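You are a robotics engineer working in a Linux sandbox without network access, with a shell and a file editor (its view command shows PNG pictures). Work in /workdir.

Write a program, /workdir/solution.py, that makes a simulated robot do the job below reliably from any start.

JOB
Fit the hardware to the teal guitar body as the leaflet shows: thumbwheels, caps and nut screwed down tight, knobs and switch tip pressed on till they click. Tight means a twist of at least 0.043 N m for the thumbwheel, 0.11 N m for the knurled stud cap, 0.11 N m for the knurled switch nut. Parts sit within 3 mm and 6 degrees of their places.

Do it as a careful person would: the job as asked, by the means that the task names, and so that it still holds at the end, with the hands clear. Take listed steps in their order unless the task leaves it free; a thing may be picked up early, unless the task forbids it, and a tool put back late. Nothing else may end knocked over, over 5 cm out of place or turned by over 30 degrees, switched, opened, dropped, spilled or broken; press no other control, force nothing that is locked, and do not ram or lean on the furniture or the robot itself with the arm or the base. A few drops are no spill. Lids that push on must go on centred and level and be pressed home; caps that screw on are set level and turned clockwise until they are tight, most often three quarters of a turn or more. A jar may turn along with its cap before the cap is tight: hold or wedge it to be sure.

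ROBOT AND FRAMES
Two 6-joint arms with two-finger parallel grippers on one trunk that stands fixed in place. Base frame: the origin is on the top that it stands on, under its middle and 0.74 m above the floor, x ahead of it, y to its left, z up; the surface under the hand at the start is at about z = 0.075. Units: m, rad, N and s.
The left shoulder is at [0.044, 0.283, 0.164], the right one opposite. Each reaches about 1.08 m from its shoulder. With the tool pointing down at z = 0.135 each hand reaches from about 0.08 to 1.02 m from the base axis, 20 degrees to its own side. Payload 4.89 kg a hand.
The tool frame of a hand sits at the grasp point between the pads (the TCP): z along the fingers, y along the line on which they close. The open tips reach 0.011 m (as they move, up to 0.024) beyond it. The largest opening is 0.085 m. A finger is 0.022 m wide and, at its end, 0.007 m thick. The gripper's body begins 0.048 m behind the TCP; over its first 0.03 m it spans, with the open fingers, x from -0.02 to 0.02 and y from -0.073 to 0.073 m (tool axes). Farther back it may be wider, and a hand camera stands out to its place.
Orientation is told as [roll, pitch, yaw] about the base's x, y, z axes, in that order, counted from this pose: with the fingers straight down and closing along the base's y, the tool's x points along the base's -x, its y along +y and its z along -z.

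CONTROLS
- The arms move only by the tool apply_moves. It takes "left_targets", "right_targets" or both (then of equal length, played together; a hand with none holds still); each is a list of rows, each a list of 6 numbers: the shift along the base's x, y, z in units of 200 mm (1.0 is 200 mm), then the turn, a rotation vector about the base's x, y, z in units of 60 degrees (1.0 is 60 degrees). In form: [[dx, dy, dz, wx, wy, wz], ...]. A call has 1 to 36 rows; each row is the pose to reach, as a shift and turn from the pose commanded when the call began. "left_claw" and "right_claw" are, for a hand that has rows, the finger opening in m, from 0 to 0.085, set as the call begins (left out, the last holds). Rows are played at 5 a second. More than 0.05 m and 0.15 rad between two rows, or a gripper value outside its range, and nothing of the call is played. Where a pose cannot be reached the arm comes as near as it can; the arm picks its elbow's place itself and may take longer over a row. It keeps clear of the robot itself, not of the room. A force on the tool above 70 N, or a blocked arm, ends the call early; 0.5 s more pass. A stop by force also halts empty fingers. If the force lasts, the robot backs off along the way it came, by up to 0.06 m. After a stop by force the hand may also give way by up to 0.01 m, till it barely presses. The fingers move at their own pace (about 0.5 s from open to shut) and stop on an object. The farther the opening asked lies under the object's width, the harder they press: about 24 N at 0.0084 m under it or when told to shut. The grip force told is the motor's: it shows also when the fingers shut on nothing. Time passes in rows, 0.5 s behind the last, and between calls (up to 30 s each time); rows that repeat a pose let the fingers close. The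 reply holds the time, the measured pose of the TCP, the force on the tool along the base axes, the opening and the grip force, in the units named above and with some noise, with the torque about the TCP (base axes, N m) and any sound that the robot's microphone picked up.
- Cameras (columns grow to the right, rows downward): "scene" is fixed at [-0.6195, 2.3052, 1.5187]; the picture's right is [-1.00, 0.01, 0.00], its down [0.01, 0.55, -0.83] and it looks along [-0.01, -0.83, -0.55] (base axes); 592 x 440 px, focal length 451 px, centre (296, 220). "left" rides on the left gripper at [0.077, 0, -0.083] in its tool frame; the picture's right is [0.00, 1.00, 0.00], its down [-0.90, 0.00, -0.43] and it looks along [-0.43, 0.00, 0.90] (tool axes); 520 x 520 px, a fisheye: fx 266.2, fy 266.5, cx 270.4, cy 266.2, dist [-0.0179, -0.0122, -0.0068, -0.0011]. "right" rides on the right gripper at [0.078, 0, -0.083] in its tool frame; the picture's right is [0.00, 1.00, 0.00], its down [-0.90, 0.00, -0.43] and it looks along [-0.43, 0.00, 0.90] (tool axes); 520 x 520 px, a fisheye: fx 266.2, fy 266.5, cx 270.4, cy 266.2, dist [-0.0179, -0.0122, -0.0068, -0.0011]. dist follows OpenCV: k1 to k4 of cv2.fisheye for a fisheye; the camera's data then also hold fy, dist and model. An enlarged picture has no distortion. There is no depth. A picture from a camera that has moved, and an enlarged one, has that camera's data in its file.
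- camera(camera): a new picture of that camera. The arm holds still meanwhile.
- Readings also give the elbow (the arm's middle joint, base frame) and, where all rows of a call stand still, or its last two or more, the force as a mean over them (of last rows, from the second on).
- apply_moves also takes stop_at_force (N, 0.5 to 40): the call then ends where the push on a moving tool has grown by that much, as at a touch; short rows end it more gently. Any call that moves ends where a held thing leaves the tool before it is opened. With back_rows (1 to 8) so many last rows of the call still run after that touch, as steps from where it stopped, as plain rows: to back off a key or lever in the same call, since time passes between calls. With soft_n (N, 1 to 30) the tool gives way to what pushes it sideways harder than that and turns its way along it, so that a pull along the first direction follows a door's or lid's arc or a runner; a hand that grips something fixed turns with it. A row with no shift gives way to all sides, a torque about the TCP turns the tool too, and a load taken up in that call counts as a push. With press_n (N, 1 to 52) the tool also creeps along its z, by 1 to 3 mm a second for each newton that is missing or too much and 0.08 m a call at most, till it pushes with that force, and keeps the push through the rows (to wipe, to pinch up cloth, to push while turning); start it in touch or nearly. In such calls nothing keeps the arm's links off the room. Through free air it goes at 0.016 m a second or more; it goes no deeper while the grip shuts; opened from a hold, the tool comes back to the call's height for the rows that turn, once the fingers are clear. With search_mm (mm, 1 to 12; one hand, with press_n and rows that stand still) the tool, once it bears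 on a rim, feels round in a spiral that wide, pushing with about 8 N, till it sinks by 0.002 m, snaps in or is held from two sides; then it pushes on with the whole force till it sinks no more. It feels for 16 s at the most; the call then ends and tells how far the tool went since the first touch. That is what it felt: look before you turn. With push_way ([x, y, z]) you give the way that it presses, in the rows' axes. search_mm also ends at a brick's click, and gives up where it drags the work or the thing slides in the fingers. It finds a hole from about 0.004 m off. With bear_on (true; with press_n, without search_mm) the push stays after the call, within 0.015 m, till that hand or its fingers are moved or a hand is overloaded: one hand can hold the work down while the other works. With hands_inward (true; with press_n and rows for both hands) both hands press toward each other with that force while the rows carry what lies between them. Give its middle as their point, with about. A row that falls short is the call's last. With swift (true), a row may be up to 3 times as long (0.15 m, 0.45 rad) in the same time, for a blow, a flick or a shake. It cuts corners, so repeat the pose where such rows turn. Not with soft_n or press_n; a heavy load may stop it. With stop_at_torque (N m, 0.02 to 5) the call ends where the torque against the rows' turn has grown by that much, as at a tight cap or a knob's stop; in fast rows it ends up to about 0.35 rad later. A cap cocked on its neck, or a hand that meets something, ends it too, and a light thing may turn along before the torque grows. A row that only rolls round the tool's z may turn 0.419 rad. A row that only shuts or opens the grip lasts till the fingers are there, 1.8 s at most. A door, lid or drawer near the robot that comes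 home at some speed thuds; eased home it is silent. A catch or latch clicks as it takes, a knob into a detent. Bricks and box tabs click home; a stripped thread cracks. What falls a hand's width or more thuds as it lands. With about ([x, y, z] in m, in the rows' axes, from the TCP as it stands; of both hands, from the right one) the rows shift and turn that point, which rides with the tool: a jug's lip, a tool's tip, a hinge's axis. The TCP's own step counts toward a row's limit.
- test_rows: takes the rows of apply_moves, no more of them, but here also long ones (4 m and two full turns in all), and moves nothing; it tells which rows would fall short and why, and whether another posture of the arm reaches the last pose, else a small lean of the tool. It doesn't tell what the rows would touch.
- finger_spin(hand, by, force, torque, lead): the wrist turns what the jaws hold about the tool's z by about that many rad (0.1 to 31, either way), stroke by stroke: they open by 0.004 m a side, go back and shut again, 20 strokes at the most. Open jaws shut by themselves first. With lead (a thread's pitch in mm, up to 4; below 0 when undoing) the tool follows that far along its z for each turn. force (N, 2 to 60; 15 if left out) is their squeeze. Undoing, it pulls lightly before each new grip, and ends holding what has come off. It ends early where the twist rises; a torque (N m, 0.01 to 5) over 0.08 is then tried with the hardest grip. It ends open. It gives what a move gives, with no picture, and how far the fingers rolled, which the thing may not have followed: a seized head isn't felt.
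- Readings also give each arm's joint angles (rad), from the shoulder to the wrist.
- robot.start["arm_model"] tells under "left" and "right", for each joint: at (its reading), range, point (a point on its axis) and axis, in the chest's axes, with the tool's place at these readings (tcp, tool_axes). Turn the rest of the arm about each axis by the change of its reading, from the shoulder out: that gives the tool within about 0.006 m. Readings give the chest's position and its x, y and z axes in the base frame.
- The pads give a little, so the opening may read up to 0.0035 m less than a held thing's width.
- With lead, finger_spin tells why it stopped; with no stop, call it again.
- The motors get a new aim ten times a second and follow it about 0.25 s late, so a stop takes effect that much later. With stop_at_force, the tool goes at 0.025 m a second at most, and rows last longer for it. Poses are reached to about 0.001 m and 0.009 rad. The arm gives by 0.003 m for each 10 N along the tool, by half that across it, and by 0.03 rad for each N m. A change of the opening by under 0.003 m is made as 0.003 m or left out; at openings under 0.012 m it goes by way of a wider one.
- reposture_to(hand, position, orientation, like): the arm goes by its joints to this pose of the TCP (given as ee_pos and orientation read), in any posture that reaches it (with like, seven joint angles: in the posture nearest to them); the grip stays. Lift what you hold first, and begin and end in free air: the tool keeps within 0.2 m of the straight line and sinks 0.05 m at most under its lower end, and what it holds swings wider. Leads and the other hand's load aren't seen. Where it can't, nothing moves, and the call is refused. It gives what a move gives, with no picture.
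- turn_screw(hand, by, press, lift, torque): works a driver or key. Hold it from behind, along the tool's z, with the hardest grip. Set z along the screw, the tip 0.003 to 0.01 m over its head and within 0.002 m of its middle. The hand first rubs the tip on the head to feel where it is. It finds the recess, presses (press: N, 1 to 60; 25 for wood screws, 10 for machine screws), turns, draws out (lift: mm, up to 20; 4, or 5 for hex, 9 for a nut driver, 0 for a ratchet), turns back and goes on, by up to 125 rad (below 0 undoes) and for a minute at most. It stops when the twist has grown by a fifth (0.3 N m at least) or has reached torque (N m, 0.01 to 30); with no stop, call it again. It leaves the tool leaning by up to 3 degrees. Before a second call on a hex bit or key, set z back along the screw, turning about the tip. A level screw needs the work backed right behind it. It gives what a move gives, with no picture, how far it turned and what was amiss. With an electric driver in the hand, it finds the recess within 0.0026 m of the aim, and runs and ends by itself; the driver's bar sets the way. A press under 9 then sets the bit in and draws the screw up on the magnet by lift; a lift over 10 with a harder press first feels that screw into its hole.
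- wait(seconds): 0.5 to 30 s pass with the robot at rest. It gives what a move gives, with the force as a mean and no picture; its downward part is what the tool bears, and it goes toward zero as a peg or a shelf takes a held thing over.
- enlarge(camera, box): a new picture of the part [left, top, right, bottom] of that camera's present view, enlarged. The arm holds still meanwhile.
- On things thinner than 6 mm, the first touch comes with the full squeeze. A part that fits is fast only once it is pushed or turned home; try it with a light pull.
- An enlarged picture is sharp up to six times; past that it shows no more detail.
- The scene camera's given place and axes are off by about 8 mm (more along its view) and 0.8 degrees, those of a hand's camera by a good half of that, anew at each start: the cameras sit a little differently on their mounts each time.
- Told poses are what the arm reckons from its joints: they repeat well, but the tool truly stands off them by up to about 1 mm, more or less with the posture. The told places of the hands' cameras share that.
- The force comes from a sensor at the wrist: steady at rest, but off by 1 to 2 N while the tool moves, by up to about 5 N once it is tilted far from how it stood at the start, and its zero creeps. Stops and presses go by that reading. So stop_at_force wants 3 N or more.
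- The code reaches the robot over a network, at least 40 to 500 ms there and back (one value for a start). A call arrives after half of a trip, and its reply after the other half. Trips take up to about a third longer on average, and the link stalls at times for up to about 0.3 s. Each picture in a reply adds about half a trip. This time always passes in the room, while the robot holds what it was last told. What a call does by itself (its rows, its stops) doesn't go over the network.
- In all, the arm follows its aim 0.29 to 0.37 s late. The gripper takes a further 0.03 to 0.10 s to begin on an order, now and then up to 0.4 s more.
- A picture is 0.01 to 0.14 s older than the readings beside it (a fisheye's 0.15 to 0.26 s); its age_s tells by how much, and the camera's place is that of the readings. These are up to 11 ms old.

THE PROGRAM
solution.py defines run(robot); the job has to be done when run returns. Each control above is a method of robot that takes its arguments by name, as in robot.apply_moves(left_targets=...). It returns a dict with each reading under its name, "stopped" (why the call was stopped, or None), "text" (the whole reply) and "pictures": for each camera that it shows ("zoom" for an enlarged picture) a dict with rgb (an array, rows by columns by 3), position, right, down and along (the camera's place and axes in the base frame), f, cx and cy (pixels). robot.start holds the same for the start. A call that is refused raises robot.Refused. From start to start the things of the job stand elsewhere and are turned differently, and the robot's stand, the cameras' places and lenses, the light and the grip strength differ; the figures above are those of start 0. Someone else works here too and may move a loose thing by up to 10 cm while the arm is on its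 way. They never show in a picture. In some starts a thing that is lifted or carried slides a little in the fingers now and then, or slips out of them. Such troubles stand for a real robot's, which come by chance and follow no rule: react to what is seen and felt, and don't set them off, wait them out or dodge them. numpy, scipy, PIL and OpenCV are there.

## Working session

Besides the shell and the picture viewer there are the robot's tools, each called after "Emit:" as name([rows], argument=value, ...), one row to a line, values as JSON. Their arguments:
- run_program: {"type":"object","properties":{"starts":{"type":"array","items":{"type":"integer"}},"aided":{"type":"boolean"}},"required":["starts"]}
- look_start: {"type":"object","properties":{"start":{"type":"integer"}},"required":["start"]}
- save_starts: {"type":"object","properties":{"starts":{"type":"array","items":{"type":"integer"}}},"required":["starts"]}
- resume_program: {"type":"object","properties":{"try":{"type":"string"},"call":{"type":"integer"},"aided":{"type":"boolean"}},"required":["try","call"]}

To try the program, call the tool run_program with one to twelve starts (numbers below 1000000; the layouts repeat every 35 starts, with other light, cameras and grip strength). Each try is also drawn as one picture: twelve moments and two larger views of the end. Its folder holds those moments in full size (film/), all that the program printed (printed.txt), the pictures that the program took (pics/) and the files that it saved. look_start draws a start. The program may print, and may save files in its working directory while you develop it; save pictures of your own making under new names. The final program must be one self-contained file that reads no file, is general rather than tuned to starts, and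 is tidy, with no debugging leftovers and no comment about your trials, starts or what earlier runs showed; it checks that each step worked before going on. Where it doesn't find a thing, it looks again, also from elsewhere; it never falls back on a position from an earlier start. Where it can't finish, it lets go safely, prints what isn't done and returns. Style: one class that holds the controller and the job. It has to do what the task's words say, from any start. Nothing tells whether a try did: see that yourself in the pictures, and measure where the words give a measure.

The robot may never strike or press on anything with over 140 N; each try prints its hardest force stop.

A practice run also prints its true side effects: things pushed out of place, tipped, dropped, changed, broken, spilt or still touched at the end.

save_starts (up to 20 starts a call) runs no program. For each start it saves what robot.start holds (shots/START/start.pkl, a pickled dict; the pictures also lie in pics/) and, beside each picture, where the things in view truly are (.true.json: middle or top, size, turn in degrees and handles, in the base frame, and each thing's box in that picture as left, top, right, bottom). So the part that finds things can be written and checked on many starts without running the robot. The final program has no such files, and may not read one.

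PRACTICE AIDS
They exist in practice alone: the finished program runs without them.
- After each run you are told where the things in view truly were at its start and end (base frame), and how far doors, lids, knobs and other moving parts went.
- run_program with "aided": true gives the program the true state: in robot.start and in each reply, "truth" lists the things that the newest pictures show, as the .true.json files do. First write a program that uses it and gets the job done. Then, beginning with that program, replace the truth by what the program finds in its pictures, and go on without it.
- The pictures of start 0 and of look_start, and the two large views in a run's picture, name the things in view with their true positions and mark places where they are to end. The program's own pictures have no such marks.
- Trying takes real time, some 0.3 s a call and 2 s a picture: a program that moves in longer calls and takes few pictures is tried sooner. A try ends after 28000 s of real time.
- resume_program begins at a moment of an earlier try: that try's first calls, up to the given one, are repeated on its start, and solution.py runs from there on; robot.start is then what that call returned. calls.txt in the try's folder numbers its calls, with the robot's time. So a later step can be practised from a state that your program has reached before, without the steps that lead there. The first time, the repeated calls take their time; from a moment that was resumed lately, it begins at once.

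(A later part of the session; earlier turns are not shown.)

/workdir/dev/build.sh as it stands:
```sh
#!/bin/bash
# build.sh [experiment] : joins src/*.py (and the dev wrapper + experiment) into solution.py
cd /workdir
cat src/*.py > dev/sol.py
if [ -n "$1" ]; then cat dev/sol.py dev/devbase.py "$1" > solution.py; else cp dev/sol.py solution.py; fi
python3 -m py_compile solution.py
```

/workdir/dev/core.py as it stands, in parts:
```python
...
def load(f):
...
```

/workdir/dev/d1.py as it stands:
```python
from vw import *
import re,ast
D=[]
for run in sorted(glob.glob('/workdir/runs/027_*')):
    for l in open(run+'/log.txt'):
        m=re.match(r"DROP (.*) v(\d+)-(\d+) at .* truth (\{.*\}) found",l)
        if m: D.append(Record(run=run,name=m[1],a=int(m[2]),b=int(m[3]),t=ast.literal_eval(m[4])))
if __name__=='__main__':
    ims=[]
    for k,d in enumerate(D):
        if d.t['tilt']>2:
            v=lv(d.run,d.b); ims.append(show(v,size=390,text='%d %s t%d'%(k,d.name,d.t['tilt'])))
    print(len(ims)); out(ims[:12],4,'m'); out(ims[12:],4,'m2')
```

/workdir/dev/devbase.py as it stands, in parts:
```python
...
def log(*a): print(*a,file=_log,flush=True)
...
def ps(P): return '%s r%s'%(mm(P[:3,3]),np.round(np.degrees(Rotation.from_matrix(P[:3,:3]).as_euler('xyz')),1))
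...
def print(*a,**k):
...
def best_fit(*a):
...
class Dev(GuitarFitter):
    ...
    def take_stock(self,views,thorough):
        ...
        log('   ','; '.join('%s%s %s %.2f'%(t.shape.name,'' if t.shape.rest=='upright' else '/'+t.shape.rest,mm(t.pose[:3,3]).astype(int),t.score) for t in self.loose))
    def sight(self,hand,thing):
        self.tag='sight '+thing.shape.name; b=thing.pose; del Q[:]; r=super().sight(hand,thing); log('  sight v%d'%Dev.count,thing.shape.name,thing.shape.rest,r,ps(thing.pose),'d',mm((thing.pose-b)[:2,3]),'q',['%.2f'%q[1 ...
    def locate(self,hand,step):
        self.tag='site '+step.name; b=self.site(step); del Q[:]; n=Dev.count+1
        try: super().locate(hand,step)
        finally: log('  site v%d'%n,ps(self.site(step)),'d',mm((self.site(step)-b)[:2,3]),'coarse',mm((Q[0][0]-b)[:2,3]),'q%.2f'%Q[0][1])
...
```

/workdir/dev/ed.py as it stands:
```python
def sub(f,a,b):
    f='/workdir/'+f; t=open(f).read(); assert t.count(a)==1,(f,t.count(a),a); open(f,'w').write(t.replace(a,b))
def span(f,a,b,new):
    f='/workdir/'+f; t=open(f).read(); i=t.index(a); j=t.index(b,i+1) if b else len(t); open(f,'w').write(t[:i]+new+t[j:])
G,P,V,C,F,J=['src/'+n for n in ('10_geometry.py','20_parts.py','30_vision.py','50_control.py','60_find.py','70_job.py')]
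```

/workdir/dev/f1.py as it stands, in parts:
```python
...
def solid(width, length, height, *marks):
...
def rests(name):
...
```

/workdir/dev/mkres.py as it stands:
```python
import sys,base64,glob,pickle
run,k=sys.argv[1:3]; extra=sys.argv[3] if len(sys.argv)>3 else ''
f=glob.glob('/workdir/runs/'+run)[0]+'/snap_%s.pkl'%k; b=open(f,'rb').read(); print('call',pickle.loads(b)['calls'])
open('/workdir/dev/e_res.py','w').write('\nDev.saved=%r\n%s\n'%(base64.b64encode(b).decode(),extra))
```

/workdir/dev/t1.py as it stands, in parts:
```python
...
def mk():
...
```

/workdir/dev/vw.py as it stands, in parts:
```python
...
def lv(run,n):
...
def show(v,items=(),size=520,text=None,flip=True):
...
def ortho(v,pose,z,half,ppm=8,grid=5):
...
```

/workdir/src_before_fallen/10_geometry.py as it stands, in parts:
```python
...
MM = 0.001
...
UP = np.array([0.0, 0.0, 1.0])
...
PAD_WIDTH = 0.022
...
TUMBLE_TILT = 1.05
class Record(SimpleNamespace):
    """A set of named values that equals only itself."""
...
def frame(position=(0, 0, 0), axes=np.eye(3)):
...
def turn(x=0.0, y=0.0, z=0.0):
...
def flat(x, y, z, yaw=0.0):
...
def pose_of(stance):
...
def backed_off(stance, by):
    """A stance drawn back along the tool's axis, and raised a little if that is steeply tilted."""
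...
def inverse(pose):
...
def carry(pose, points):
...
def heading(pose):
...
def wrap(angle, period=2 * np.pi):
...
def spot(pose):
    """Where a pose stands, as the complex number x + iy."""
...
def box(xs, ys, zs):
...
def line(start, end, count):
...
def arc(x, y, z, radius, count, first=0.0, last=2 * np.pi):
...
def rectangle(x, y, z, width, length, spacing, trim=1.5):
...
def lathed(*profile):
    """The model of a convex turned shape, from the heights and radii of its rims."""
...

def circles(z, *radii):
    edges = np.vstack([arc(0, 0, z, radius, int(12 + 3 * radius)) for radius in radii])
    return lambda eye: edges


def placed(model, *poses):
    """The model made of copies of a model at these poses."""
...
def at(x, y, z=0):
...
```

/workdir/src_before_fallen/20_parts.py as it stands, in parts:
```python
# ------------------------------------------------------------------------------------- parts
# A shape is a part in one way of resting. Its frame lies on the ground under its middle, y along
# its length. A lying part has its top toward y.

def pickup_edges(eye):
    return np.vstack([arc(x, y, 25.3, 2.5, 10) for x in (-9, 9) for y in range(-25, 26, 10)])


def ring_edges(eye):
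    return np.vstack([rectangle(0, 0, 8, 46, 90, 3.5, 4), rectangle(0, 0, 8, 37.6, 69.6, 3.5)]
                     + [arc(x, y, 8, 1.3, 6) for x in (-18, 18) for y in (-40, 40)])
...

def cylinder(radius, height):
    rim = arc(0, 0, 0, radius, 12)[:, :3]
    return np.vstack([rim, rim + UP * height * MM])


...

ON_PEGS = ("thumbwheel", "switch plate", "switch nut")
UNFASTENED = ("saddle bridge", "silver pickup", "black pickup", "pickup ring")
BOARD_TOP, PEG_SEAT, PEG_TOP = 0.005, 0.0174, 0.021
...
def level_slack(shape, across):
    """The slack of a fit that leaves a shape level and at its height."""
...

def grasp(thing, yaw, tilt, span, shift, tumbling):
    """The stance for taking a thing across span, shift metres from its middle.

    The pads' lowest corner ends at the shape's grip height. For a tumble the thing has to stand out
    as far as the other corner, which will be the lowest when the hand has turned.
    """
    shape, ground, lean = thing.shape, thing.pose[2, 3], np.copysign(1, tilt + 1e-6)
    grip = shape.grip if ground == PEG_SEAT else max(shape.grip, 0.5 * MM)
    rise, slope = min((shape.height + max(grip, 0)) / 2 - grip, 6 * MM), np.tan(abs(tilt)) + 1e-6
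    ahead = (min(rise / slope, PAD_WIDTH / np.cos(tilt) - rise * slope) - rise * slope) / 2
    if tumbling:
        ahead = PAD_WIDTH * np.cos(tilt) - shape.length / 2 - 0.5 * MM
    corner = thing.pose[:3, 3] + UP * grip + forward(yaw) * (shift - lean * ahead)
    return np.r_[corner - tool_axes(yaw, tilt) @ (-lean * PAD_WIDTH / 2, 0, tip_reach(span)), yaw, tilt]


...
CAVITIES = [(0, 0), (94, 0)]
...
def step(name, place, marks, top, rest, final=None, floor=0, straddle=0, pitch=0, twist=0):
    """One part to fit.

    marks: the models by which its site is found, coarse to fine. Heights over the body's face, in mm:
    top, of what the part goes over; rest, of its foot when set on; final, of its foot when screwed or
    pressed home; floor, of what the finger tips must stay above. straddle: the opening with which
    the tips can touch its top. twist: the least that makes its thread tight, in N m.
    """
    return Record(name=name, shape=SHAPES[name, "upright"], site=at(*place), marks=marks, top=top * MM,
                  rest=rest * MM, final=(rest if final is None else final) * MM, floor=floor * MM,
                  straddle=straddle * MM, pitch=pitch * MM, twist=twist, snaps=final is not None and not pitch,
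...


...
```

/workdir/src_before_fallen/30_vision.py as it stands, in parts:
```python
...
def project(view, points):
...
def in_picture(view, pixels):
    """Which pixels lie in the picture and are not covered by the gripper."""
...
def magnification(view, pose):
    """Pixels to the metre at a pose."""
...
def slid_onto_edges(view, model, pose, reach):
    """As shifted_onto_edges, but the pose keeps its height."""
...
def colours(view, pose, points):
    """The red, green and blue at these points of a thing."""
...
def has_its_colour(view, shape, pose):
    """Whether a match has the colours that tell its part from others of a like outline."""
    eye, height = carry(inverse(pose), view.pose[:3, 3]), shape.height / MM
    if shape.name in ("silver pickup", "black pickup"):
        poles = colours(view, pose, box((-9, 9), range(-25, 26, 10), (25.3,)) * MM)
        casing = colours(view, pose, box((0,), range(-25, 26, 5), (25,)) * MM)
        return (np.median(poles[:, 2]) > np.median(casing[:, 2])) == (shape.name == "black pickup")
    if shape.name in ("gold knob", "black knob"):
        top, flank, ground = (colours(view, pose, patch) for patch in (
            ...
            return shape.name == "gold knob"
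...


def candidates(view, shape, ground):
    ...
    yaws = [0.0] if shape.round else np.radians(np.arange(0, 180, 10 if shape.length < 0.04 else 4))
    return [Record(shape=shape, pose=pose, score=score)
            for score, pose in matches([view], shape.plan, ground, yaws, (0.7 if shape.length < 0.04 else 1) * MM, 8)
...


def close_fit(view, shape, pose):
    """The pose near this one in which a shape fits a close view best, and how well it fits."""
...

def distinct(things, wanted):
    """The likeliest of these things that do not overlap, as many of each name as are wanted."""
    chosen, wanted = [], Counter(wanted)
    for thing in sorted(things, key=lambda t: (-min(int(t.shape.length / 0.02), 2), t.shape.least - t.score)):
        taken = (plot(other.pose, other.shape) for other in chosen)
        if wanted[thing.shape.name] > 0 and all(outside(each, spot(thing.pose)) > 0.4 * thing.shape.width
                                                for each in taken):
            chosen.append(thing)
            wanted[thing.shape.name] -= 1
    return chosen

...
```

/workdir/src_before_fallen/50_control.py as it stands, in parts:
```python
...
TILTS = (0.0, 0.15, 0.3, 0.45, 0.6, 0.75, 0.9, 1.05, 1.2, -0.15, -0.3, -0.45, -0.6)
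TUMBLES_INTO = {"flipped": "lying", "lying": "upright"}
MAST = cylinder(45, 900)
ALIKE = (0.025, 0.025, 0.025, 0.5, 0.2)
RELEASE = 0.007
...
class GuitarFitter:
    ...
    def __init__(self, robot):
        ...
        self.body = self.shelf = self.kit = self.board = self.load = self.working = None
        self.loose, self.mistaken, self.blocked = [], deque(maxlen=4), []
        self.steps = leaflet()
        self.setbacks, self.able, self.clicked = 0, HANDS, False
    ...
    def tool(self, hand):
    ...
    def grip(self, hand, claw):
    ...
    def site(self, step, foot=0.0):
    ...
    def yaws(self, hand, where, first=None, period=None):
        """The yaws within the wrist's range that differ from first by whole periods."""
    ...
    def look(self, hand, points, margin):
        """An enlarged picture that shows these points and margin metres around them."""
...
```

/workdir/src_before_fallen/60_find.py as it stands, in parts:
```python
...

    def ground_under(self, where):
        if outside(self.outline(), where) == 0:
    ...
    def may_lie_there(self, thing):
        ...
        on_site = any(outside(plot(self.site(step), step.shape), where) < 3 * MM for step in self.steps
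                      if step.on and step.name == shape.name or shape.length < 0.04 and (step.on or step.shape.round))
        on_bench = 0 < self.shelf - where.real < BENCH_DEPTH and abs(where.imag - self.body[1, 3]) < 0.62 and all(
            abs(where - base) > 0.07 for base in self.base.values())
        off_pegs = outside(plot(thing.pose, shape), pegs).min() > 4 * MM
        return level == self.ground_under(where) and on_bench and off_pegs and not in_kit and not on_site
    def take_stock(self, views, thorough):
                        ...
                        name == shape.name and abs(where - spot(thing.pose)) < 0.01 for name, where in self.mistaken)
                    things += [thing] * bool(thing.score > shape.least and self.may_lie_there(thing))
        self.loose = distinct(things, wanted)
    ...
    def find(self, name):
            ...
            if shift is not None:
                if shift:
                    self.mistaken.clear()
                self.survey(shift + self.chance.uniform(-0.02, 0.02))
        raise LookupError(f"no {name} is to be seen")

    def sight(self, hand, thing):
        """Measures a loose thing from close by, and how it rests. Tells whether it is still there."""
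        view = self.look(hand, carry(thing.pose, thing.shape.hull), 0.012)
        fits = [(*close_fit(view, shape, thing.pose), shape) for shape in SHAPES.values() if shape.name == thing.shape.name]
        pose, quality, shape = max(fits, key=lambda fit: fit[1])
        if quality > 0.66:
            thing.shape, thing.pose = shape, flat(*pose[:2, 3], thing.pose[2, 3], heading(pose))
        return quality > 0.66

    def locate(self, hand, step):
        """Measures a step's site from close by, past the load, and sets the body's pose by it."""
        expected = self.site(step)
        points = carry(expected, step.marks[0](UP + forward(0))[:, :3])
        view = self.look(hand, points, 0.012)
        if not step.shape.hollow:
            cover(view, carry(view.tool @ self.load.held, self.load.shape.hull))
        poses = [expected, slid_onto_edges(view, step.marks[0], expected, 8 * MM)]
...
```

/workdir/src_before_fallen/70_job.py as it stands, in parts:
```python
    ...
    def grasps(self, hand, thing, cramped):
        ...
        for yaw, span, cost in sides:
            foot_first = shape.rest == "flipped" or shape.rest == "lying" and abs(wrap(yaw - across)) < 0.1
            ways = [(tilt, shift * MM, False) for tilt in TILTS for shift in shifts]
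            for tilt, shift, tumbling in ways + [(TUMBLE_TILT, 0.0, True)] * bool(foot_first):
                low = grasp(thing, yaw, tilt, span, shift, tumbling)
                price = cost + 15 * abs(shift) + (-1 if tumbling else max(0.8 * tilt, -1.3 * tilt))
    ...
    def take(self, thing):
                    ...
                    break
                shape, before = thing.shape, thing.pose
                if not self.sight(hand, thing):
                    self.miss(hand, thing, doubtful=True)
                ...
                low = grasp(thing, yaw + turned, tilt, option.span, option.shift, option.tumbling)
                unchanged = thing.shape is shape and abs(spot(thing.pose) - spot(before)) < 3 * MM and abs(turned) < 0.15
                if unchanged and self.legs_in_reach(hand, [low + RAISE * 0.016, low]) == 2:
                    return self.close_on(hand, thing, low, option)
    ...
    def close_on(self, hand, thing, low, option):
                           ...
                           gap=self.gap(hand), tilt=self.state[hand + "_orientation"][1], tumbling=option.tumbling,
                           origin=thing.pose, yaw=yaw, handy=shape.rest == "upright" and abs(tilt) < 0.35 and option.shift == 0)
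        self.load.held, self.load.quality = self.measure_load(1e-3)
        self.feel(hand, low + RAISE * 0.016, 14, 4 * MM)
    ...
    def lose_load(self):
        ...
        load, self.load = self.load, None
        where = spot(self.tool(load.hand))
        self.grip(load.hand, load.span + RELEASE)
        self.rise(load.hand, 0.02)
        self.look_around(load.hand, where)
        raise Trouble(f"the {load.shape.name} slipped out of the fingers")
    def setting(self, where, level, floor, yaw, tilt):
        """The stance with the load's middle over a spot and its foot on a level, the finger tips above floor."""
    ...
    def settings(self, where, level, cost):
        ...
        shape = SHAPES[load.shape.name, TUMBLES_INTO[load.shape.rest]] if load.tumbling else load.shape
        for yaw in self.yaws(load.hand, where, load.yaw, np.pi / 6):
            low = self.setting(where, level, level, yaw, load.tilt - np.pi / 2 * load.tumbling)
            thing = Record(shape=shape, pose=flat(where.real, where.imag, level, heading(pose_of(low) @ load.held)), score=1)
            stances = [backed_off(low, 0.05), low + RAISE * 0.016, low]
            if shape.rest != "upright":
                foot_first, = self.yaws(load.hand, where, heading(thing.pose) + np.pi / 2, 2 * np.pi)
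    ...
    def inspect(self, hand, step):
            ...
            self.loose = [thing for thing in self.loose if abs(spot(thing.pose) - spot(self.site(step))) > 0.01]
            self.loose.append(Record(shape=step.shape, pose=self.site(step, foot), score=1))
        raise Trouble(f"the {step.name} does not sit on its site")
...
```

View /workdir/pics/m.png

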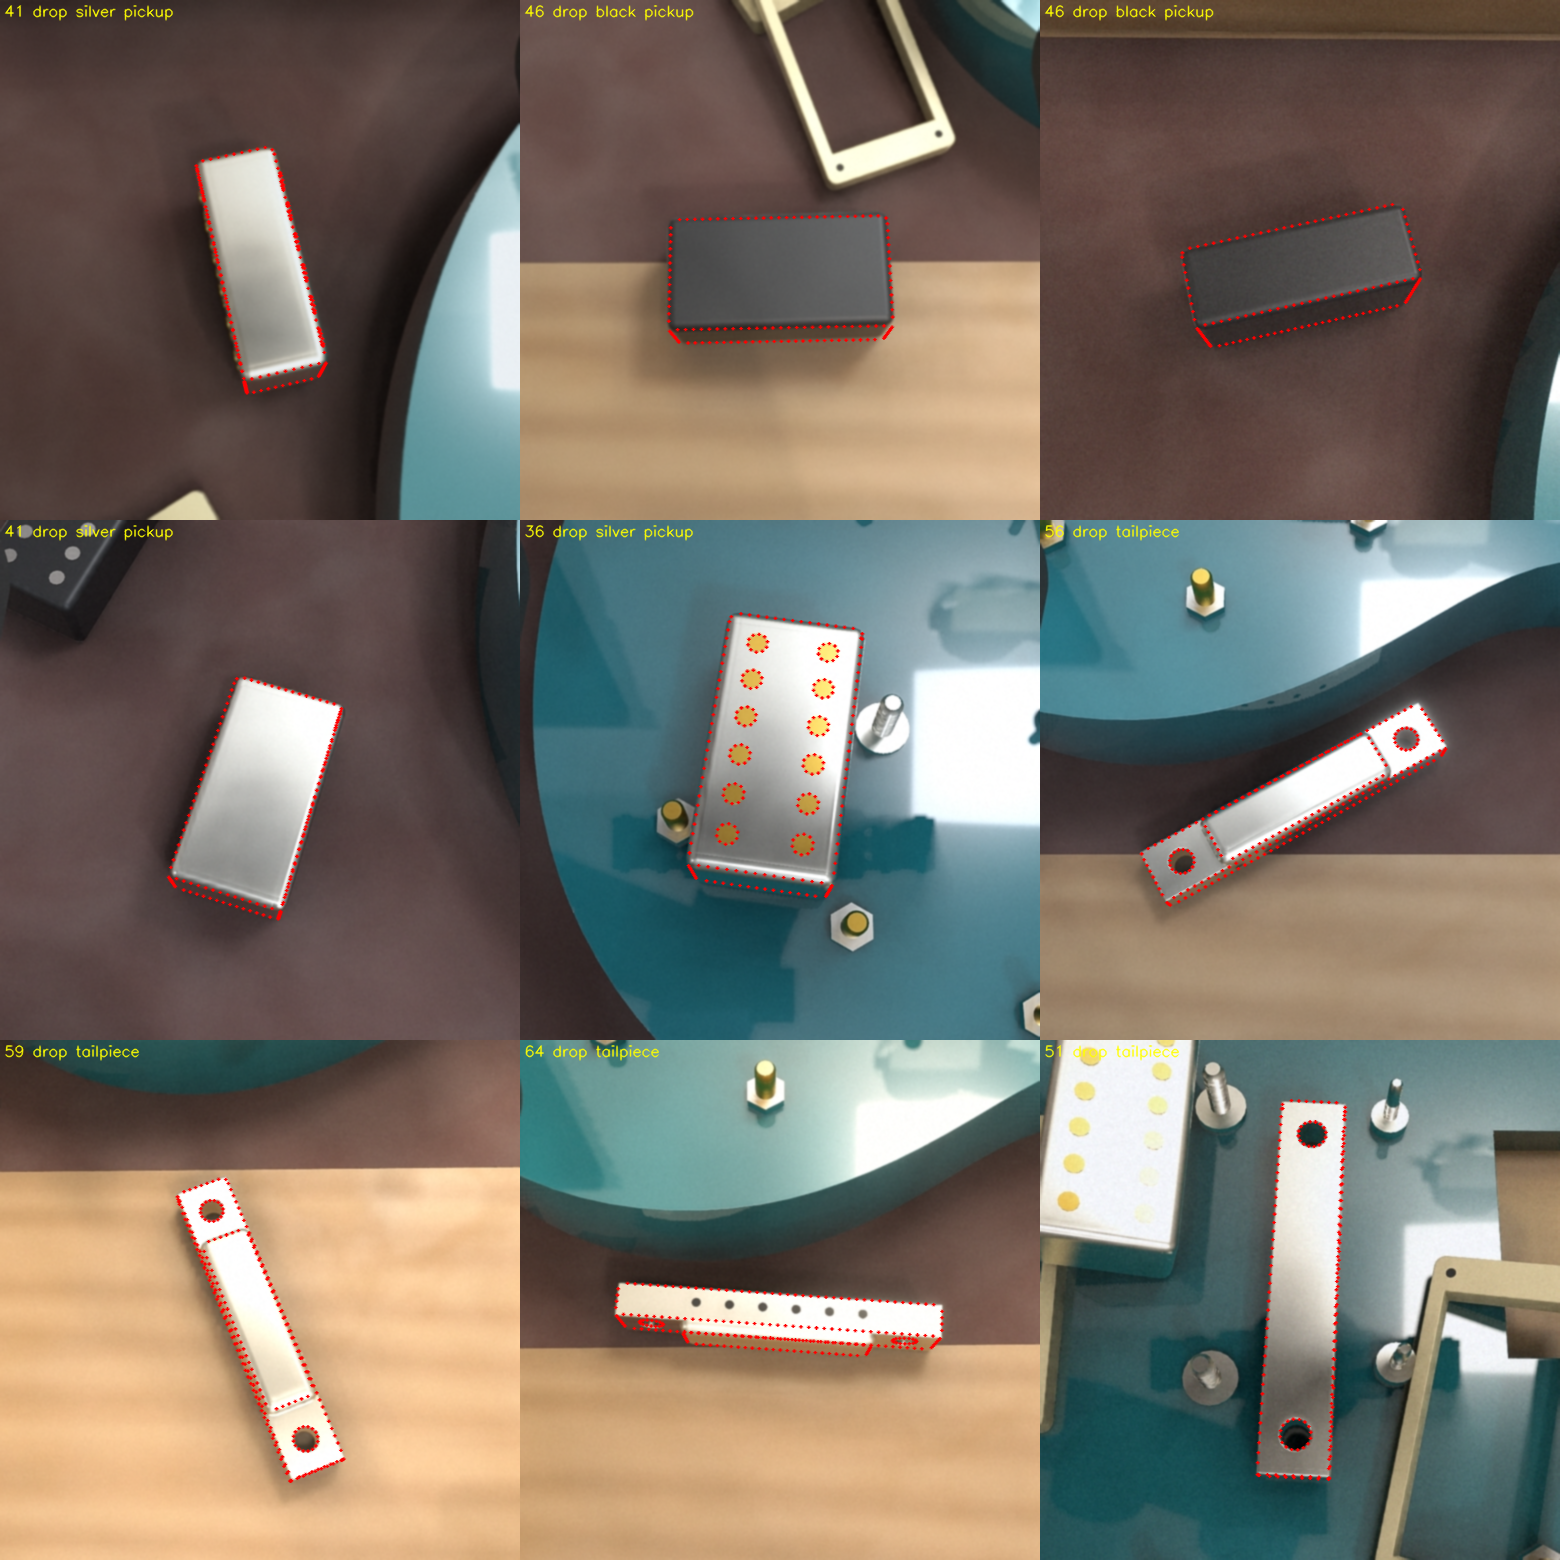

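```bash
cd /workdir/dev; cat > ed1.py <<'E'
from ed import *
sub(G,'''def circles(z, *radii):''','''def solid(width, length, low, high, *marks):
    """The model of a block with marks on it, without the samples that the block hides."""
    uprights = [line((a * width / 2, b * length / 2, low + 1), (a * width / 2, b * length / 2, high - 1), int(high / 4))
                for a in (-1, 1) for b in (-1, 1)]
    edges = np.vstack([*marks, *uprights, *(rectangle(0, 0, z, width, length, 2.5) for z in (low, high))])
    core = (np.array([(-width / 2, -length / 2, low), (width / 2, length / 2, high)]) + [[0.2], [-0.2]]) * MM

    def model(eye):
        shares = (core[:, None] - edges[:, :3]) / (eye - edges[:, :3] + 1e-9)
        enter, leave = shares.min(axis=0).max(axis=1), shares.max(axis=0).min(axis=1)
        return edges[(enter > leave) | (leave < 0)]
    return model


def circles(z, *radii):''')
span(P,'# A shape is a part','def pickup_edges','''# A shape is a part in one way of resting. Its frame lies on the ground under its middle, y along
# its length. A lying part has its top toward y, so that a long one then stands on its end; one
# that lies aside has its top toward x.

ATTITUDES = {"upright": turn(), "lying": turn(x=-np.pi / 2), "flipped": turn(x=np.pi), "aside": turn(y=np.pi / 2)}
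PICKUPS = ("silver pickup", "black pickup")


''')
span(P,'def cylinder(radius','ON_PEGS =','''def tip_edges(eye):
    outline = lathed((0, 5), (12.9, 5), (15, 3))(eye)
    return np.vstack([outline, arc(0, 0, 0, 2.1, 20)]) if eye[2] < 0 and eye[2] < -0.5 * np.hypot(*eye[:2]) else outline


def cylinder(radius, height):
    rim = arc(0, 0, 0, radius, 12)[:, :3]
    return np.vstack([rim, rim + UP * height * MM])


def shape(name, edges, width, length, height, grip, least, whole=None, rest="upright", attitude=frame()):
    """grip: how high above the ground the finger tips end; least: the score that a match from afar needs.

    whole: a long part's model from all sides; attitude: the pose of the upright part in the shape's frame.
    """
    is_round = width == length and rest != "lying"
    hull = cylinder(width / 2, height) if is_round else box((-1, 1), (-1, 1), (0, 2)) * (width, length, height) * MM / 2
    plan = edges(UP)
    if rest != "upright" and whole:
        plan = plan[plan[:, 2] > plan[:, 2].max() - 0.5 * MM]
    elif rest == "lying":
        plan = rectangle(0, 0, height / 2, width + 0.5, length, 1.5)
    return Record(name=name, rest=rest, edges=edges, whole=whole, plan=plan, attitude=attitude, width=width * MM,
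                  length=length * MM, height=height * MM, grip=grip * MM, least=least, round=is_round, hull=hull,
                  hollow=edges is ring_edges)


def toppled(upright, rest, least):
    """The shape of a part that has fallen over."""
    axes = ATTITUDES[rest]
    width, length, height = np.round(abs(axes) @ (upright.width, upright.length, upright.height) / MM, 3)
    attitude = frame((UP * height * MM - axes @ UP * upright.height) / 2, axes)
    edges = placed(upright.whole or upright.edges, attitude)
    return shape(upright.name, edges, width, length, height, max(0.7, height / 2 - 8), least,
                 upright.whole and edges, rest, attitude)


def holes(radius, places, *levels):
    return np.vstack([arc(x, y, z, radius, int(8 + 2 * radius)) for x, y in places for z in levels])


UPRIGHT = {each.name: each for each in [
    shape("thumbwheel", circles(5.2, 8.7, 2.6), 18, 18, 5, -1, 0.7),
    shape("tailpiece", tailpiece_edges, 17.6, 102, 15, 3, 0.45,
          solid(17.6, 102, 0, 10.2, holes(3.8, [(0, -41), (0, 41)], 0, 10.2), rectangle(0, 0, 14, 16.5, 60, 2.5))),
    shape("saddle bridge", bridge_edges, 12.5, 88, 13, 1.5, 0.5,
          solid(12.5, 88, 0, 8.3, holes(2.7, [(0, -37), (0, 37)], 0, 8.3), line((0, -29, 12.5), (0, 29, 12.5), 20),
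                *(line((-3, y + end, 12.5), (3, y + end, 12.5), 3) for y in np.arange(-25.5, 26, 10.2) for end in (-3.7, 3.7)))),
    shape("stud cap", circles(12, 7), 16, 16, 12, 3, 0.55),
    *(shape(name, pickup_edges, 36, 68, 25, 14, 0.45, solid(34.4, 66.4, 0.8, 24.2, pickup_edges(UP))) for name in PICKUPS),
    shape("pickup ring", ring_edges, 46, 90, 8, 0.5, 0.55,
          solid(46, 90, 0, 8, *(rectangle(0, 0, z, 37.6, 69.6, 3.5) for z in (0, 8)),
                holes(1.3, [(x, y) for x in (-18, 18) for y in (-40, 40)], 8))),
    shape("switch plate", circles(2, 17, 6.6), 34, 34, 2, -3, 0.6),
    shape("switch nut", circles(6, 9.2, 6.3), 19, 19, 6, -1, 0.7),
    shape("switch tip", tip_edges, 10, 10, 15, 4, 0.55),
    shape("gold knob", knob_edges, 25, 25, 16, 4, 0.58),
    shape("black knob", knob_edges, 25, 25, 16, 4, 0.58)]}
SHAPES = {name: [each] + [toppled(each, rest, least) for rest, least in (("lying", 0.7), ("flipped", 0.55), ("aside", 0.55))
                          if each.whole] for name, each in UPRIGHT.items()}
SHAPES["switch tip"] += [toppled(UPRIGHT["switch tip"], rest, 0.55) for rest in ("lying", "flipped")]

''')
sub(P,'''UNFASTENED = ("saddle bridge", "silver pickup", "black pickup", "pickup ring")''','''UNFASTENED = ("saddle bridge", *PICKUPS, "pickup ring")''')
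sub(P,'''def grasp(thing,''','''def resting(shape, pose):
    """The way of resting that a part comes nearest to when its shape has this pose: that shape, and its heading."""
    ways = [(each, pose @ shape.attitude @ flat(0, 0, 0, yaw) @ inverse(each.attitude))
            for each in SHAPES[shape.name] for yaw in (0, np.pi)]
    nearest, pose = max(ways, key=lambda way: way[1][2, 2])
    return nearest, heading(pose)


def grasp(thing,''')
sub(P,'''        ahead = PAD_WIDTH * np.cos(tilt) - shape.length / 2 - 0.5 * MM
''','''        ahead = max(ahead, PAD_WIDTH * np.cos(tilt) - shape.length / 2 - 0.5 * MM)
''')
sub(P,'shape=SHAPES[name, "upright"]','shape=UPRIGHT[name]')

sub(V,'''    if shape.name in ("silver pickup", "black pickup"):
        poles = colours(view, pose, box((-9, 9), range(-25, 26, 10), (25.3,)) * MM)
        casing = colours(view, pose, box((0,), range(-25, 26, 5), (25,)) * MM)
        return (np.median(poles[:, 2]) > np.median(casing[:, 2])) == (shape.name == "black pickup")
''','''    if shape.name in PICKUPS and shape.rest != "lying":
        poles = colours(view, pose, box((-9, 9), range(-25, 26, 10), (height,)) * MM)
        casing = colours(view, pose, box((0,), range(-25, 26, 5), (height,)) * MM)
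        contrast = np.median(poles[:, 2]) - np.median(casing[:, 2])
        return (contrast > 0) == (shape.name == "black pickup") if shape.rest == "upright" else abs(contrast) < 35
''')
sub(V,'''def distinct(things''','''def whole_fit(view, shape, pose, leaning):
    """Fits a long part's whole model near a pose, either level or leaning any way.

    Returns the pose, the share of the model that lies on edges, and how much speaks for it.
    """
    middle, poses = frame(UP * shape.height / 2), []
    for pitch, roll, yaw in box((-0.25, 0, 0.25), (-0.45, 0, 0.45), (-0.1, 0.1)) if leaning else box((0,), (0,), np.linspace(-0.2, 0.2, 9)):
        lift = 0.35 * (abs(pitch) * shape.length + abs(roll) * shape.width)
        poses += [pose @ flat(0, 0, lift, yaw + half) @ middle @ frame(axes=turn(pitch, roll)) @ inverse(middle)
                  for half in (0, np.pi)[:1 + (shape.rest in ("lying", "aside"))]]
    poses = [slid_onto_edges(view, shape.whole, each, 0.012) for each in poses]
    slack = (3, 3, 5, 0.15, 0.25, 0.08) if leaning else level_slack(shape, 2)
    pose, share = best_fit([view], shape.whole, poses, slack, (2.5, 2, 1.5, 1.2, 1.2))
    pixels = project(view, carry(pose, shape.whole(carry(inverse(pose), view.pose[:3, 3]))[:, :3]))
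    extent = len(np.unique(pixels[in_picture(view, pixels)] // (1.5 * MM * magnification(view, pose)), axis=0))
    return pose, share, (share - 0.55) * extent


def distinct(things''')
E
python ed1.py; cd ..; grep -n "SHAPES" src/*.py dev/devbase.py dev/t1.py dev/mkres.py
```

```text
src/20_parts.py:93:SHAPES = {name: [each] + [toppled(each, rest, least) for rest, least in (("lying", 0.7), ("flipped", 0.55), ("aside", 0.55))
src/20_parts.py:95:SHAPES["switch tip"] += [toppled(UPRIGHT["switch tip"], rest, 0.55) for rest in ("lying", "flipped")]
src/20_parts.py:113:            for each in SHAPES[shape.name] for yaw in (0, np.pi)]
src/60_find.py:96:        for shape in (shape for shape in SHAPES.values() if wanted[shape.name] > 0):
src/60_find.py:132:        fits = [(*close_fit(view, shape, thing.pose), shape) for shape in SHAPES.values() if shape.name == thing.shape.name]
src/70_job.py:120:        shape = SHAPES[load.shape.name, TUMBLES_INTO[load.shape.rest]] if load.tumbling else load.shape
dev/devbase.py:37:            self.loose=[Record(shape=SHAPES[k],pose=p,score=s) for k,p,s in d['loose']]
dev/t1.py:20:    g.loose=[Record(shape=SHAPES[a],pose=p,score=s) for a,p,s in d['loose']]
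```

```bash
cd /workdir/dev; cat > ed2.py <<'E'
from ed import *
sub(P,'if eye[2] < 0 and eye[2] < -0.5 * np.hypot(*eye[:2]) else','if eye[2] < -0.5 * np.hypot(*eye[:2]) else')
sub(V,'''def distinct(things''','''def how_it_rests(view, shapes, level_pose, may_lean):
    """Which of a fallen part's shapes a close view shows: that shape, its pose, its share, and whether it leans.

    The pose leaves out any roll, as the fingers undo that when they close.
    """
    fits = [(shape, leaning, *whole_fit(view, shape, level_pose, leaning))
            for shape in shapes for leaning in {False, may_lean}]
    shape, leaning, pose, share, _ = max(fits, key=lambda fit: 0.8 * fit[4] - 8 if fit[1] else fit[4])
    share *= has_its_colour(view, shape, pose) or leaning and shape.rest != "upright"
    axes = turn(z=np.arctan2(-pose[0, 1], pose[1, 1])) @ turn(x=np.arcsin(pose[2, 1]) * leaning)
    foot = carry(pose, UP * shape.height / 2) - axes @ UP * shape.height / 2
    foot[2] = max(foot[2], level_pose[2, 3] - shape.grip + 0.5 * MM) if leaning else level_pose[2, 3]
    return shape, frame(foot, axes), share, leaning


def distinct(things''')
sub(V,'return [Record(shape=shape, pose=pose, score=score)','return [Record(shape=shape, pose=pose, score=score, leaning=False)')
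sub(C,'TUMBLES_INTO = {"flipped": "lying", "lying": "upright"}\n','')
sub(C,'''        self.loose, self.mistaken, self.blocked = [], deque(maxlen=4), []
''','''        self.loose, self.fallen, self.mistaken, self.blocked = [], {"switch tip"}, deque(maxlen=4), []
''')
sub(F,'''                      if step.on and step.name == shape.name or shape.length < 0.04 and (step.on or step.shape.round))
''','''                      if step.on and step.name == shape.name or shape.length < 0.04 and (step.on or step.shape.round))
        on_site |= shape.name in PICKUPS and shape.rest != "upright" and any(
            abs(where - spot(self.body @ at(*cavity))) < 0.02 for cavity in CAVITIES)
''')
sub(F,'''        for shape in (shape for shape in SHAPES.values() if wanted[shape.name] > 0):
''','''        for shape in (shape for name in +wanted for shape in self.shapes(name)):
''')
sub(F,'''                    things += [thing]''','''                    thing.leaning = shape.name in self.fallen and shape.whole is not None
                    things += [thing]''')
sub(F,'''    def ground_under(''','''    def shapes(self, name):
        """The ways in which a part may rest: upright, unless it may have fallen."""
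        return SHAPES[name] if name in self.fallen else [UPRIGHT[name]]

    def ground_under(''')
sub(F,'''                if shift:
                    self.mistaken.clear()
''','''                if shift:
                    self.mistaken.clear()
                    self.fallen.add(name)
''')
span(F,'    def sight(','    def locate(','''    def sight(self, hand, thing):
        """Measures a loose thing from close by, and how it rests. Tells whether it is still there."""
        shapes, ground = self.shapes(thing.shape.name), self.ground_under(spot(thing.pose))
        view = self.look(hand, carry(thing.pose, thing.shape.hull), 0.02 if thing.leaning else 0.012)
        if thing.shape.whole and len(shapes) > 1:
            level_pose = flat(*thing.pose[:2, 3], ground, heading(thing.pose))
            shape, pose, quality, leaning = how_it_rests(view, shapes, level_pose, thing.leaning)
        else:
            pose, quality, shape = max(((*close_fit(view, shape, thing.pose), shape) for shape in shapes),
                                       key=lambda fit: fit[1])
            pose, leaning = flat(*pose[:2, 3], thing.pose[2, 3], heading(pose)), False
        if quality > 0.66:
            thing.shape, thing.pose, thing.leaning = shape, pose, leaning
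        return quality > 0.66

''')
sub(J,'''            foot_first = shape.rest == "flipped" or shape.rest == "lying" and abs(wrap(yaw - across)) < 0.1
            ways = [(tilt, shift * MM, False) for tilt in TILTS for shift in shifts]
            for tilt, shift, tumbling in ways + [(TUMBLE_TILT, 0.0, True)] * bool(foot_first):
''','''            rights_it = abs(wrap(yaw - across)) < 0.1 if shape.rest == "lying" else shape.rest != "upright" and not cost
            ways = [(tilt, shift * MM, False) for tilt in TILTS for shift in shifts]
            for tilt, shift, tumbling in ways + [(TUMBLE_TILT, 0.0, True)] * bool(rights_it and not thing.leaning):
''')
sub(J,'''                shape, before = thing.shape, thing.pose
''','''                shape, before, leant = thing.shape, thing.pose, thing.leaning
''')
sub(J,'''                unchanged = thing.shape is shape and abs(spot(thing.pose) - spot(before)) < 3 * MM and abs(turned) < 0.15
                if unchanged and''','''                unchanged = thing.shape is shape and thing.leaning == leant and abs(turned) < 0.15
                if unchanged and abs(spot(thing.pose) - spot(before)) < 3 * MM and''')
sub(J,'''                           origin=thing.pose, yaw=yaw, handy=shape.rest == "upright" and abs(tilt) < 0.35 and option.shift == 0)
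''','''                           origin=thing.pose, yaw=yaw)
        self.load.handy = shape.rest == "upright" and not thing.leaning and abs(tilt) < 0.35 and option.shift == 0
''')
sub(J,'''        where = spot(self.tool(load.hand))
        self.grip(load.hand, load.span + RELEASE)
''','''        where = spot(self.tool(load.hand))
        self.fallen.add(load.shape.name)
        self.grip(load.hand, load.span + RELEASE)
''')
span(J,'        shape = SHAPES[load.shape.name, TUMBLES_INTO','            stances = [backed_off(low, 0.05)','''        for yaw in self.yaws(load.hand, where, load.yaw, np.pi / 6):
            low = self.setting(where, level, level, yaw, load.tilt - np.pi / 2 * load.tumbling)
            shape, facing = resting(load.shape, pose_of(low) @ load.held)
            thing = Record(shape=shape, pose=flat(where.real, where.imag, level, facing), score=1, leaning=False)
''')
sub(J,'pose=self.site(step, foot), score=1))','pose=self.site(step, foot), score=1, leaning=False))')
sub('dev/devbase.py',"self.loose=[Record(shape=SHAPES[k],pose=p,score=s) for k,p,s in d['loose']]","self.loose=[Record(shape=[x for x in SHAPES[k[0]] if x.rest==k[1]][0],pose=p,score=s,leaning=False) for k,p,s in d['loose']]")
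sub('dev/t1.py',"Record(shape=SHAPES[a],pose=p,score=s)","Record(shape=[x for x in SHAPES[a[0]] if x.rest==a[1]][0],pose=p,score=s,leaning=False)")
sub('dev/devbase.py',"thing.shape.name,thing.shape.rest,r,ps(thing.pose)","thing.shape.name,thing.shape.rest+'*'*thing.leaning,r,ps(thing.pose)")
E
python ed2.py; cd ..; dev/build.sh dev/none.py; cd dev; cat > f3.py <<'E'
from d1 import *
from t1 import mk
import time,sol
def setup(d):
    L=open(d.run+'/log.txt').read(); m=re.search(r'stock v\d+ shelf (\S+) kit (\[.*?\]|None) board \[(.*?)\]',L)
    g=mk(); v=lv(d.run,d.a); g.body=v.body; g.shelf=float(m[1]); g.kit=None if m[2]=='None' else np.array(m[2][1:-1].split(),float); return g
def work(k):
    d=D[k]; g=setup(d); V=[lv(d.run,n) for n in range(d.a,d.b)]; g.fallen.add(d.name); c=complex(*d.t['centre'][:2]); t0=time.time()
    T=[t for v in V for t in v.truth]
    allc=[]; od=sol.distinct
    def spy(things,w): allc.extend(things); return od(things,w)
    sol.distinct=spy; g.take_stock(V,True); sol.distinct=od
    A=sorted([t for t in allc if t.shape.name==d.name],key=lambda t:t.shape.least-t.score)
    def tag(t):
        if abs(spot(t.pose)-c)<.016: return '+'
        u=min(T,key=lambda u:abs(complex(*u['centre'][:2])-spot(t.pose)))
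        if abs(complex(*u['centre'][:2])-spot(t.pose))<.016: return '=' if d.name in u['name'] else '('+u['name'][:3]+u['name'].split()[-1][:3]+')'
        return '-(%d,%d)'%tuple(t.pose[:2,3]*1000)
    s='%2d %-13s t%3d | '%(k,d.name,d.t['tilt'])+' '.join('%s%s%.2f%s'%('#'*(t in g.loose),t.shape.rest[0],t.score,tag(t)) for t in [t for t in A if tag(t)!='='][:6])
    hit=[t for t in A if tag(t)=='+']
    if hit:
        t=([h for h in hit if h in g.loose] or hit)[0]; v=lv(d.run,d.b); g.look=lambda *a:v; ok=g.sight('left',t)
        s+='\n        -> %s %s%s dc %s pitch %.0f %.0fs'%(ok,t.shape.rest,'*'*t.leaning,np.round((carry(t.pose,UP*t.shape.height/2)-d.t['centre'])*1000),np.degrees(t.pose[2,1]),time.time()-t0)
    return s
if __name__=='__main__':
    from multiprocessing import Pool
    cv2.setNumThreads(1)
    K=[int(a) for a in sys.argv[1:]] or [k for k,d in enumerate(D) if d.t['tilt']>2 or 'ring' not in d.name]
    for s in Pool(2).imap(work,K): print(s,flush=True)
E
OMP_NUM_THREADS=1 timeout 570 python f3.py
```

```text
 0 pickup ring   t180 | #f0.92+ u0.84+ #a0.69-(567,145) a0.66-(567,158) a0.61-(275,294) f0.60+
        -> True flipped dc [-0. -1.  0.] pitch 0 18s
 1 pickup ring   t180 | #f0.93+ u0.84+ #a0.66-(568,166) a0.62-(567,178) a0.62-(275,298) a0.60-(275,311)
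        -> True flipped dc [ 0. -0.  0.] pitch 0 18s
 2 pickup ring   t180 | #f0.90+ u0.82+ f0.67+ #a0.65-(567,167) u0.63+ a0.62-(275,299)
        -> True flipped dc [-0.  1.  0.] pitch 0 17s
 3 pickup ring   t  5 | #f0.88+ u0.83+ a0.67-(567,136) a0.66-(567,149) a0.63-(364,309) a0.63-(330,293)
        -> True upright* dc [-0.  0.  1.] pitch -5 17s
 4 silver pickup t 90 | #a0.92+ f0.89(picrin) f0.88(picrin) f0.71(picrin) a0.61+ a0.57+
        -> True aside dc [-0.  1.  0.] pitch 0 18s
 5 black pickup  t180 | #a0.89(silpic) f0.88(picrin) f0.75(picrin) f0.71(picrin) f0.68+ f0.67(picrin)
        -> True flipped dc [-1.  0. -0.] pitch 0 17s
 6 tailpiece     t 42 | l0.86-(422,276) #a0.71+ a0.68-(367,322) a0.67-(495,261) a0.67-(366,322) u0.57+
        -> True aside dc [ 1.  2. -3.] pitch 0 18s
 7 saddle bridge t  0 | #u0.84+ f0.83+ a0.62-(346,261) a0.59-(362,268) a0.59-(330,301) u0.54+
        -> True upright dc [ 0.  0. -1.] pitch 0 18s
 8 saddle bridge t  0 | #u0.80+ f0.81+ a0.70-(331,300) a0.69-(356,264) a0.66-(345,257) a0.64-(368,268)
        -> True upright dc [ 0.  0. -1.] pitch 0 18s
 9 saddle bridge t 90 | #a0.83+ a0.69-(330,300) a0.68-(346,259) a0.66-(362,267) a0.63-(346,311) a0.62-(357,317)
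        -> True aside dc [ 1. -1. -1.] pitch 0 17s
10 pickup ring   t 20 | #f0.80+ u0.71+ f0.64+ l0.77-(616,-21) l0.74-(616,144) l0.73-(616,161)
        -> True flipped* dc [-0. -1. -1.] pitch -0 18s
11 pickup ring   t180 | #f0.91+ u0.82+ #a0.67-(566,137) a0.66-(565,157) l0.78-(616,142) l0.75-(288,305)
        -> True flipped dc [-0. -1.  0.] pitch 0 18s
14 silver pickup t 16 | #f0.83(picrin) f0.71+ f0.69(picrin) l0.81-(444,95) a0.65(picrin) a0.62(picrin)
        -> True upright* dc [-1. -1. -1.] pitch 2 17s
15 black pickup  t 90 | #f0.86(picrin) a0.59-(386,111) f0.59(picrin) a0.57+ f0.56(picrin)
        -> True aside dc [-1. -0.  0.] pitch 0 17s
16 tailpiece     t180 | #u0.82+ f0.86+ l0.77-(325,289) l0.73-(276,280) a0.58(sadbri) a0.57(sadbri)
        -> True flipped dc [ 0. -1. -1.] pitch 0 18s
17 saddle bridge t 90 | #a0.89+ a0.80-(425,155) a0.72+ a0.68+ u0.59+ l0.75(picrin)
        -> True aside dc [ 0. -1. -1.] pitch 0 17s
18 pickup ring   t  5 | #f0.85+ u0.75+ #a0.69-(170,39) l0.78-(393,17) a0.61-(181,45) f0.61+
        -> True upright dc [ 1. -0. -2.] pitch 0 15s
21 silver pickup t  0 | #f0.82(picrin) u0.58+ f0.63(picrin) u0.50+ f0.58(picrin) f0.56-(460,61)
        -> True upright dc [ 0.  0. -0.] pitch 0 15s
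22 silver pickup t180 | #f0.91+ a0.60+
        -> True flipped dc [-0.  0. -0.] pitch 0 18s
23 black pickup  t  1 | #f0.91(silpic) u0.67+ a0.62-(390,52) u0.46-(434,191) u0.45-(394,194)
        -> True upright dc [0. 0. 1.] pitch 0 19s
24 black pickup  t  3 | #f0.83(picrin) f0.72(picrin) u0.60+ u0.56+ f0.63(picrin) f0.58(picrin)
        -> True upright* dc [ 1.  0. -1.] pitch -4 18s
25 tailpiece     t  0 | #u0.83+ f0.77+ l0.81-(288,49) a0.59(sadbri) a0.57(sadbri) u0.47-(266,106)
        -> True upright dc [ 1.  0. -1.] pitch 0 18s
26 saddle bridge t  0 | #f0.78+ u0.73+ f0.69+ a0.69-(390,-6) u0.61-(235,145) l0.78-(292,54)
        -> True upright dc [-0.  0. -1.] pitch 0 19s
28 pickup ring   t169 | #f0.85+ a0.85-(158,145) u0.79+ a0.68-(158,132) a0.67-(166,154) l0.79-(188,176)
        -> True flipped* dc [ 1. -0.  0.] pitch 3 19s
29 pickup ring   t  4 | #a0.85-(157,133) #f0.80+ u0.73+ a0.65-(157,120) a0.64-(165,142) l0.79-(188,153)
        -> True upright dc [ 0. -1.  0.] pitch 0 18s
31 silver pickup t  0 | #f0.90(picrin) f0.87(picrin) u0.65+ f0.58-(502,280) u0.47-(546,422) a0.57(picrin)
        -> True upright* dc [-0.  1.  1.] pitch 2 18s
32 silver pickup t 38 | #a0.77+ f0.77(picrin) a0.74-(495,253) a0.69(picrin) f0.67+ l0.76-(441,89)
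        -> True upright* dc [-0. -0.  1.] pitch 0 17s
33 black pickup  t  8 | #u0.76+ f0.86(picrin) u0.76+ f0.72(picrin) u0.53-(394,344) u0.52-(388,304)
        -> True upright* dc [ 0.  1. -1.] pitch 6 17s
34 tailpiece     t  0 | #u0.87+ f0.81+ l0.79-(262,139) l0.74-(237,129) a0.58-(625,154) a0.58-(616,141)
        -> True upright dc [ 1.  0. -1.] pitch 0 17s
35 tailpiece     t 90 | #a0.69+ a0.65+ a0.59-(281,138) l0.73-(297,137) a0.58-(617,142) a0.58+
        -> True aside dc [-0.  0. -0.] pitch 0 17s
```

```bash
cd /workdir/dev; cat > ed3.py <<'E'
from ed import *
sub(V,'// (1.5 * MM * magnification','// (0.8 * MM * magnification')
sub(P,'''SHAPES = {name: [each] + [toppled(each, rest, least) for rest, least in (("lying", 0.7), ("flipped", 0.55), ("aside", 0.55))
                          if each.whole] for name, each in UPRIGHT.items()}
SHAPES["switch tip"] += [toppled(UPRIGHT["switch tip"], rest, 0.55) for rest in ("lying", "flipped")]
''','''FALLS = {"switch tip": {"lying": 0.55, "flipped": 0.55}, "pickup ring": {"lying": 0.75, "flipped": 0.6},
         **dict.fromkeys(("tailpiece", "saddle bridge"), {"lying": 0.75, "flipped": 0.6, "aside": 0.6}),
         **dict.fromkeys(PICKUPS, {"lying": 0.7, "flipped": 0.5, "aside": 0.5})}
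SHAPES = {name: [each] + [toppled(each, *fall) for fall in FALLS.get(name, {}).items()] for name, each in UPRIGHT.items()}
''')
span(V,'def distinct(','        taken = ','''def distinct(things, wanted):
    """The likeliest of these things that do not overlap, as many of each name as are wanted."""
    def rank(thing):
        shape, margin = thing.shape, thing.score - thing.shape.least
        return min(int(shape.length / 0.02), 2), shape.length > 0.04 and shape.rest == "upright" and margin > 0.12, margin

    chosen, wanted = [], Counter(wanted)
    for thing in sorted(things, key=rank, reverse=True):
''')
E
python ed3.py; cd ..; dev/build.sh dev/none.py; cd dev; cat > f4.py <<'E'
from vw import *
import re,sol
S=[]
for f in sorted(glob.glob('/workdir/runs/02[0-6]*/log.txt')+glob.glob('/workdir/runs/01[89]*/log.txt')):
    for m in re.finditer(r'sight v(\d+) (tailpiece|saddle bridge|\w+ pickup|pickup ring) upright True \[(.*?)\] r\[(.*?)\]',open(f).read()):
        S.append((os.path.dirname(f),int(m[1]),m[2],np.array(m[3].split(),float)*MM,np.radians(float(m[4].split()[2]))))
def work(s):
    run,n,name,p,yaw=s; v=lv(run,n); P=flat(*p,yaw)
    R=[(sh.rest,*whole_fit(v,sh,P,False)) for sh in SHAPES[name]]
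    u=R[0]; o=max(R[1:],key=lambda r:r[3])
    return name,run[-11:],n,u[2],u[3],o[0],o[2],o[3]
if __name__=='__main__':
    from multiprocessing import Pool
    cv2.setNumThreads(1); print(len(S))
    R=Pool(2).map(work,S); pickle.dump(R,open('/tmp/f4.pkl','wb'))
    for name in sorted({r[0] for r in R}):
        A=sorted([r for r in R if r[0]==name],key=lambda r:r[4]-r[7])
        print(name,len(A),'share min %.2f med %.2f'%(min(r[3] for r in A),np.median([r[3] for r in A])),'margin med %.0f'%np.median([r[4]-r[7] for r in A]))
        for r in A[:4]: print('    %s v%d u %.2f/%.0f %s %.2f/%.0f'%r[1:])
E
OMP_NUM_THREADS=1 timeout 570 python f4.py
```

```text
160
black pickup 23 share min 0.90 med 0.98 margin med 57
    /024_start6 v69 u 0.96/95 flipped 1.00/49
    026_start18 v110 u 0.98/104 flipped 1.00/54
    021_start15 v90 u 0.93/88 flipped 0.88/36
    /018_start1 v57 u 0.96/93 flipped 0.91/39
pickup ring 48 share min 0.81 med 0.99 margin med 17
    /019_start5 v90 u 0.81/60 flipped 0.98/82
    /019_start5 v92 u 0.82/62 flipped 0.98/83
    /018_start1 v69 u 0.99/102 flipped 1.00/86
    /019_start5 v116 u 0.99/101 flipped 0.99/85
saddle bridge 30 share min 0.83 med 0.89 margin med 10
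    026_start17 v44 u 0.89/55 aside 0.93/57
    026_start12 v42 u 0.84/50 aside 0.84/50
    /024_start9 v43 u 0.87/54 aside 0.85/54
    024_start10 v55 u 0.87/54 aside 0.90/53
silver pickup 21 share min 0.87 med 0.98 margin med 52
    026_start18 v86 u 0.89/78 flipped 0.98/47
    018_start14 v54 u 0.89/82 flipped 0.97/50
    /020_start5 v21 u 0.87/74 flipped 0.89/37
    /024_start9 v66 u 0.95/91 flipped 0.98/47
tailpiece 38 share min 0.85 med 0.97 margin med 39
    /018_start4 v29 u 0.85/59 flipped 0.86/43
    /023_start5 v37 u 0.90/67 aside 0.82/51
    026_start17 v37 u 0.99/81 aside 0.83/57
    /021_start5 v38 u 0.93/74 aside 0.82/47
```

```bash
cd /workdir/dev; cat > f5.py <<'E'
from f4 import *
B=[s for s in S if s[2]=='saddle bridge']; ims=[]
for s in [b for b in B if (b[0][-11:],b[1]) in (('026_start17',44),('026_start12',42),('/024_start9',43))]:
    run,n,name,p,yaw=s; v=lv(run,n); P=flat(*p,yaw); sh=SHAPES[name]
    pu=whole_fit(v,sh[0],P,False)[0]; pa=whole_fit(v,sh[3],P,False)[0]
    ims+=[ortho(v,pu,10,22,ppm=11.8,grid=5),show(v,[(pu,sh[0].whole)]),show(v,[(pa,sh[3].whole)])]
out(ims,3)
E
python f5.py
```

```text
(no output)
```

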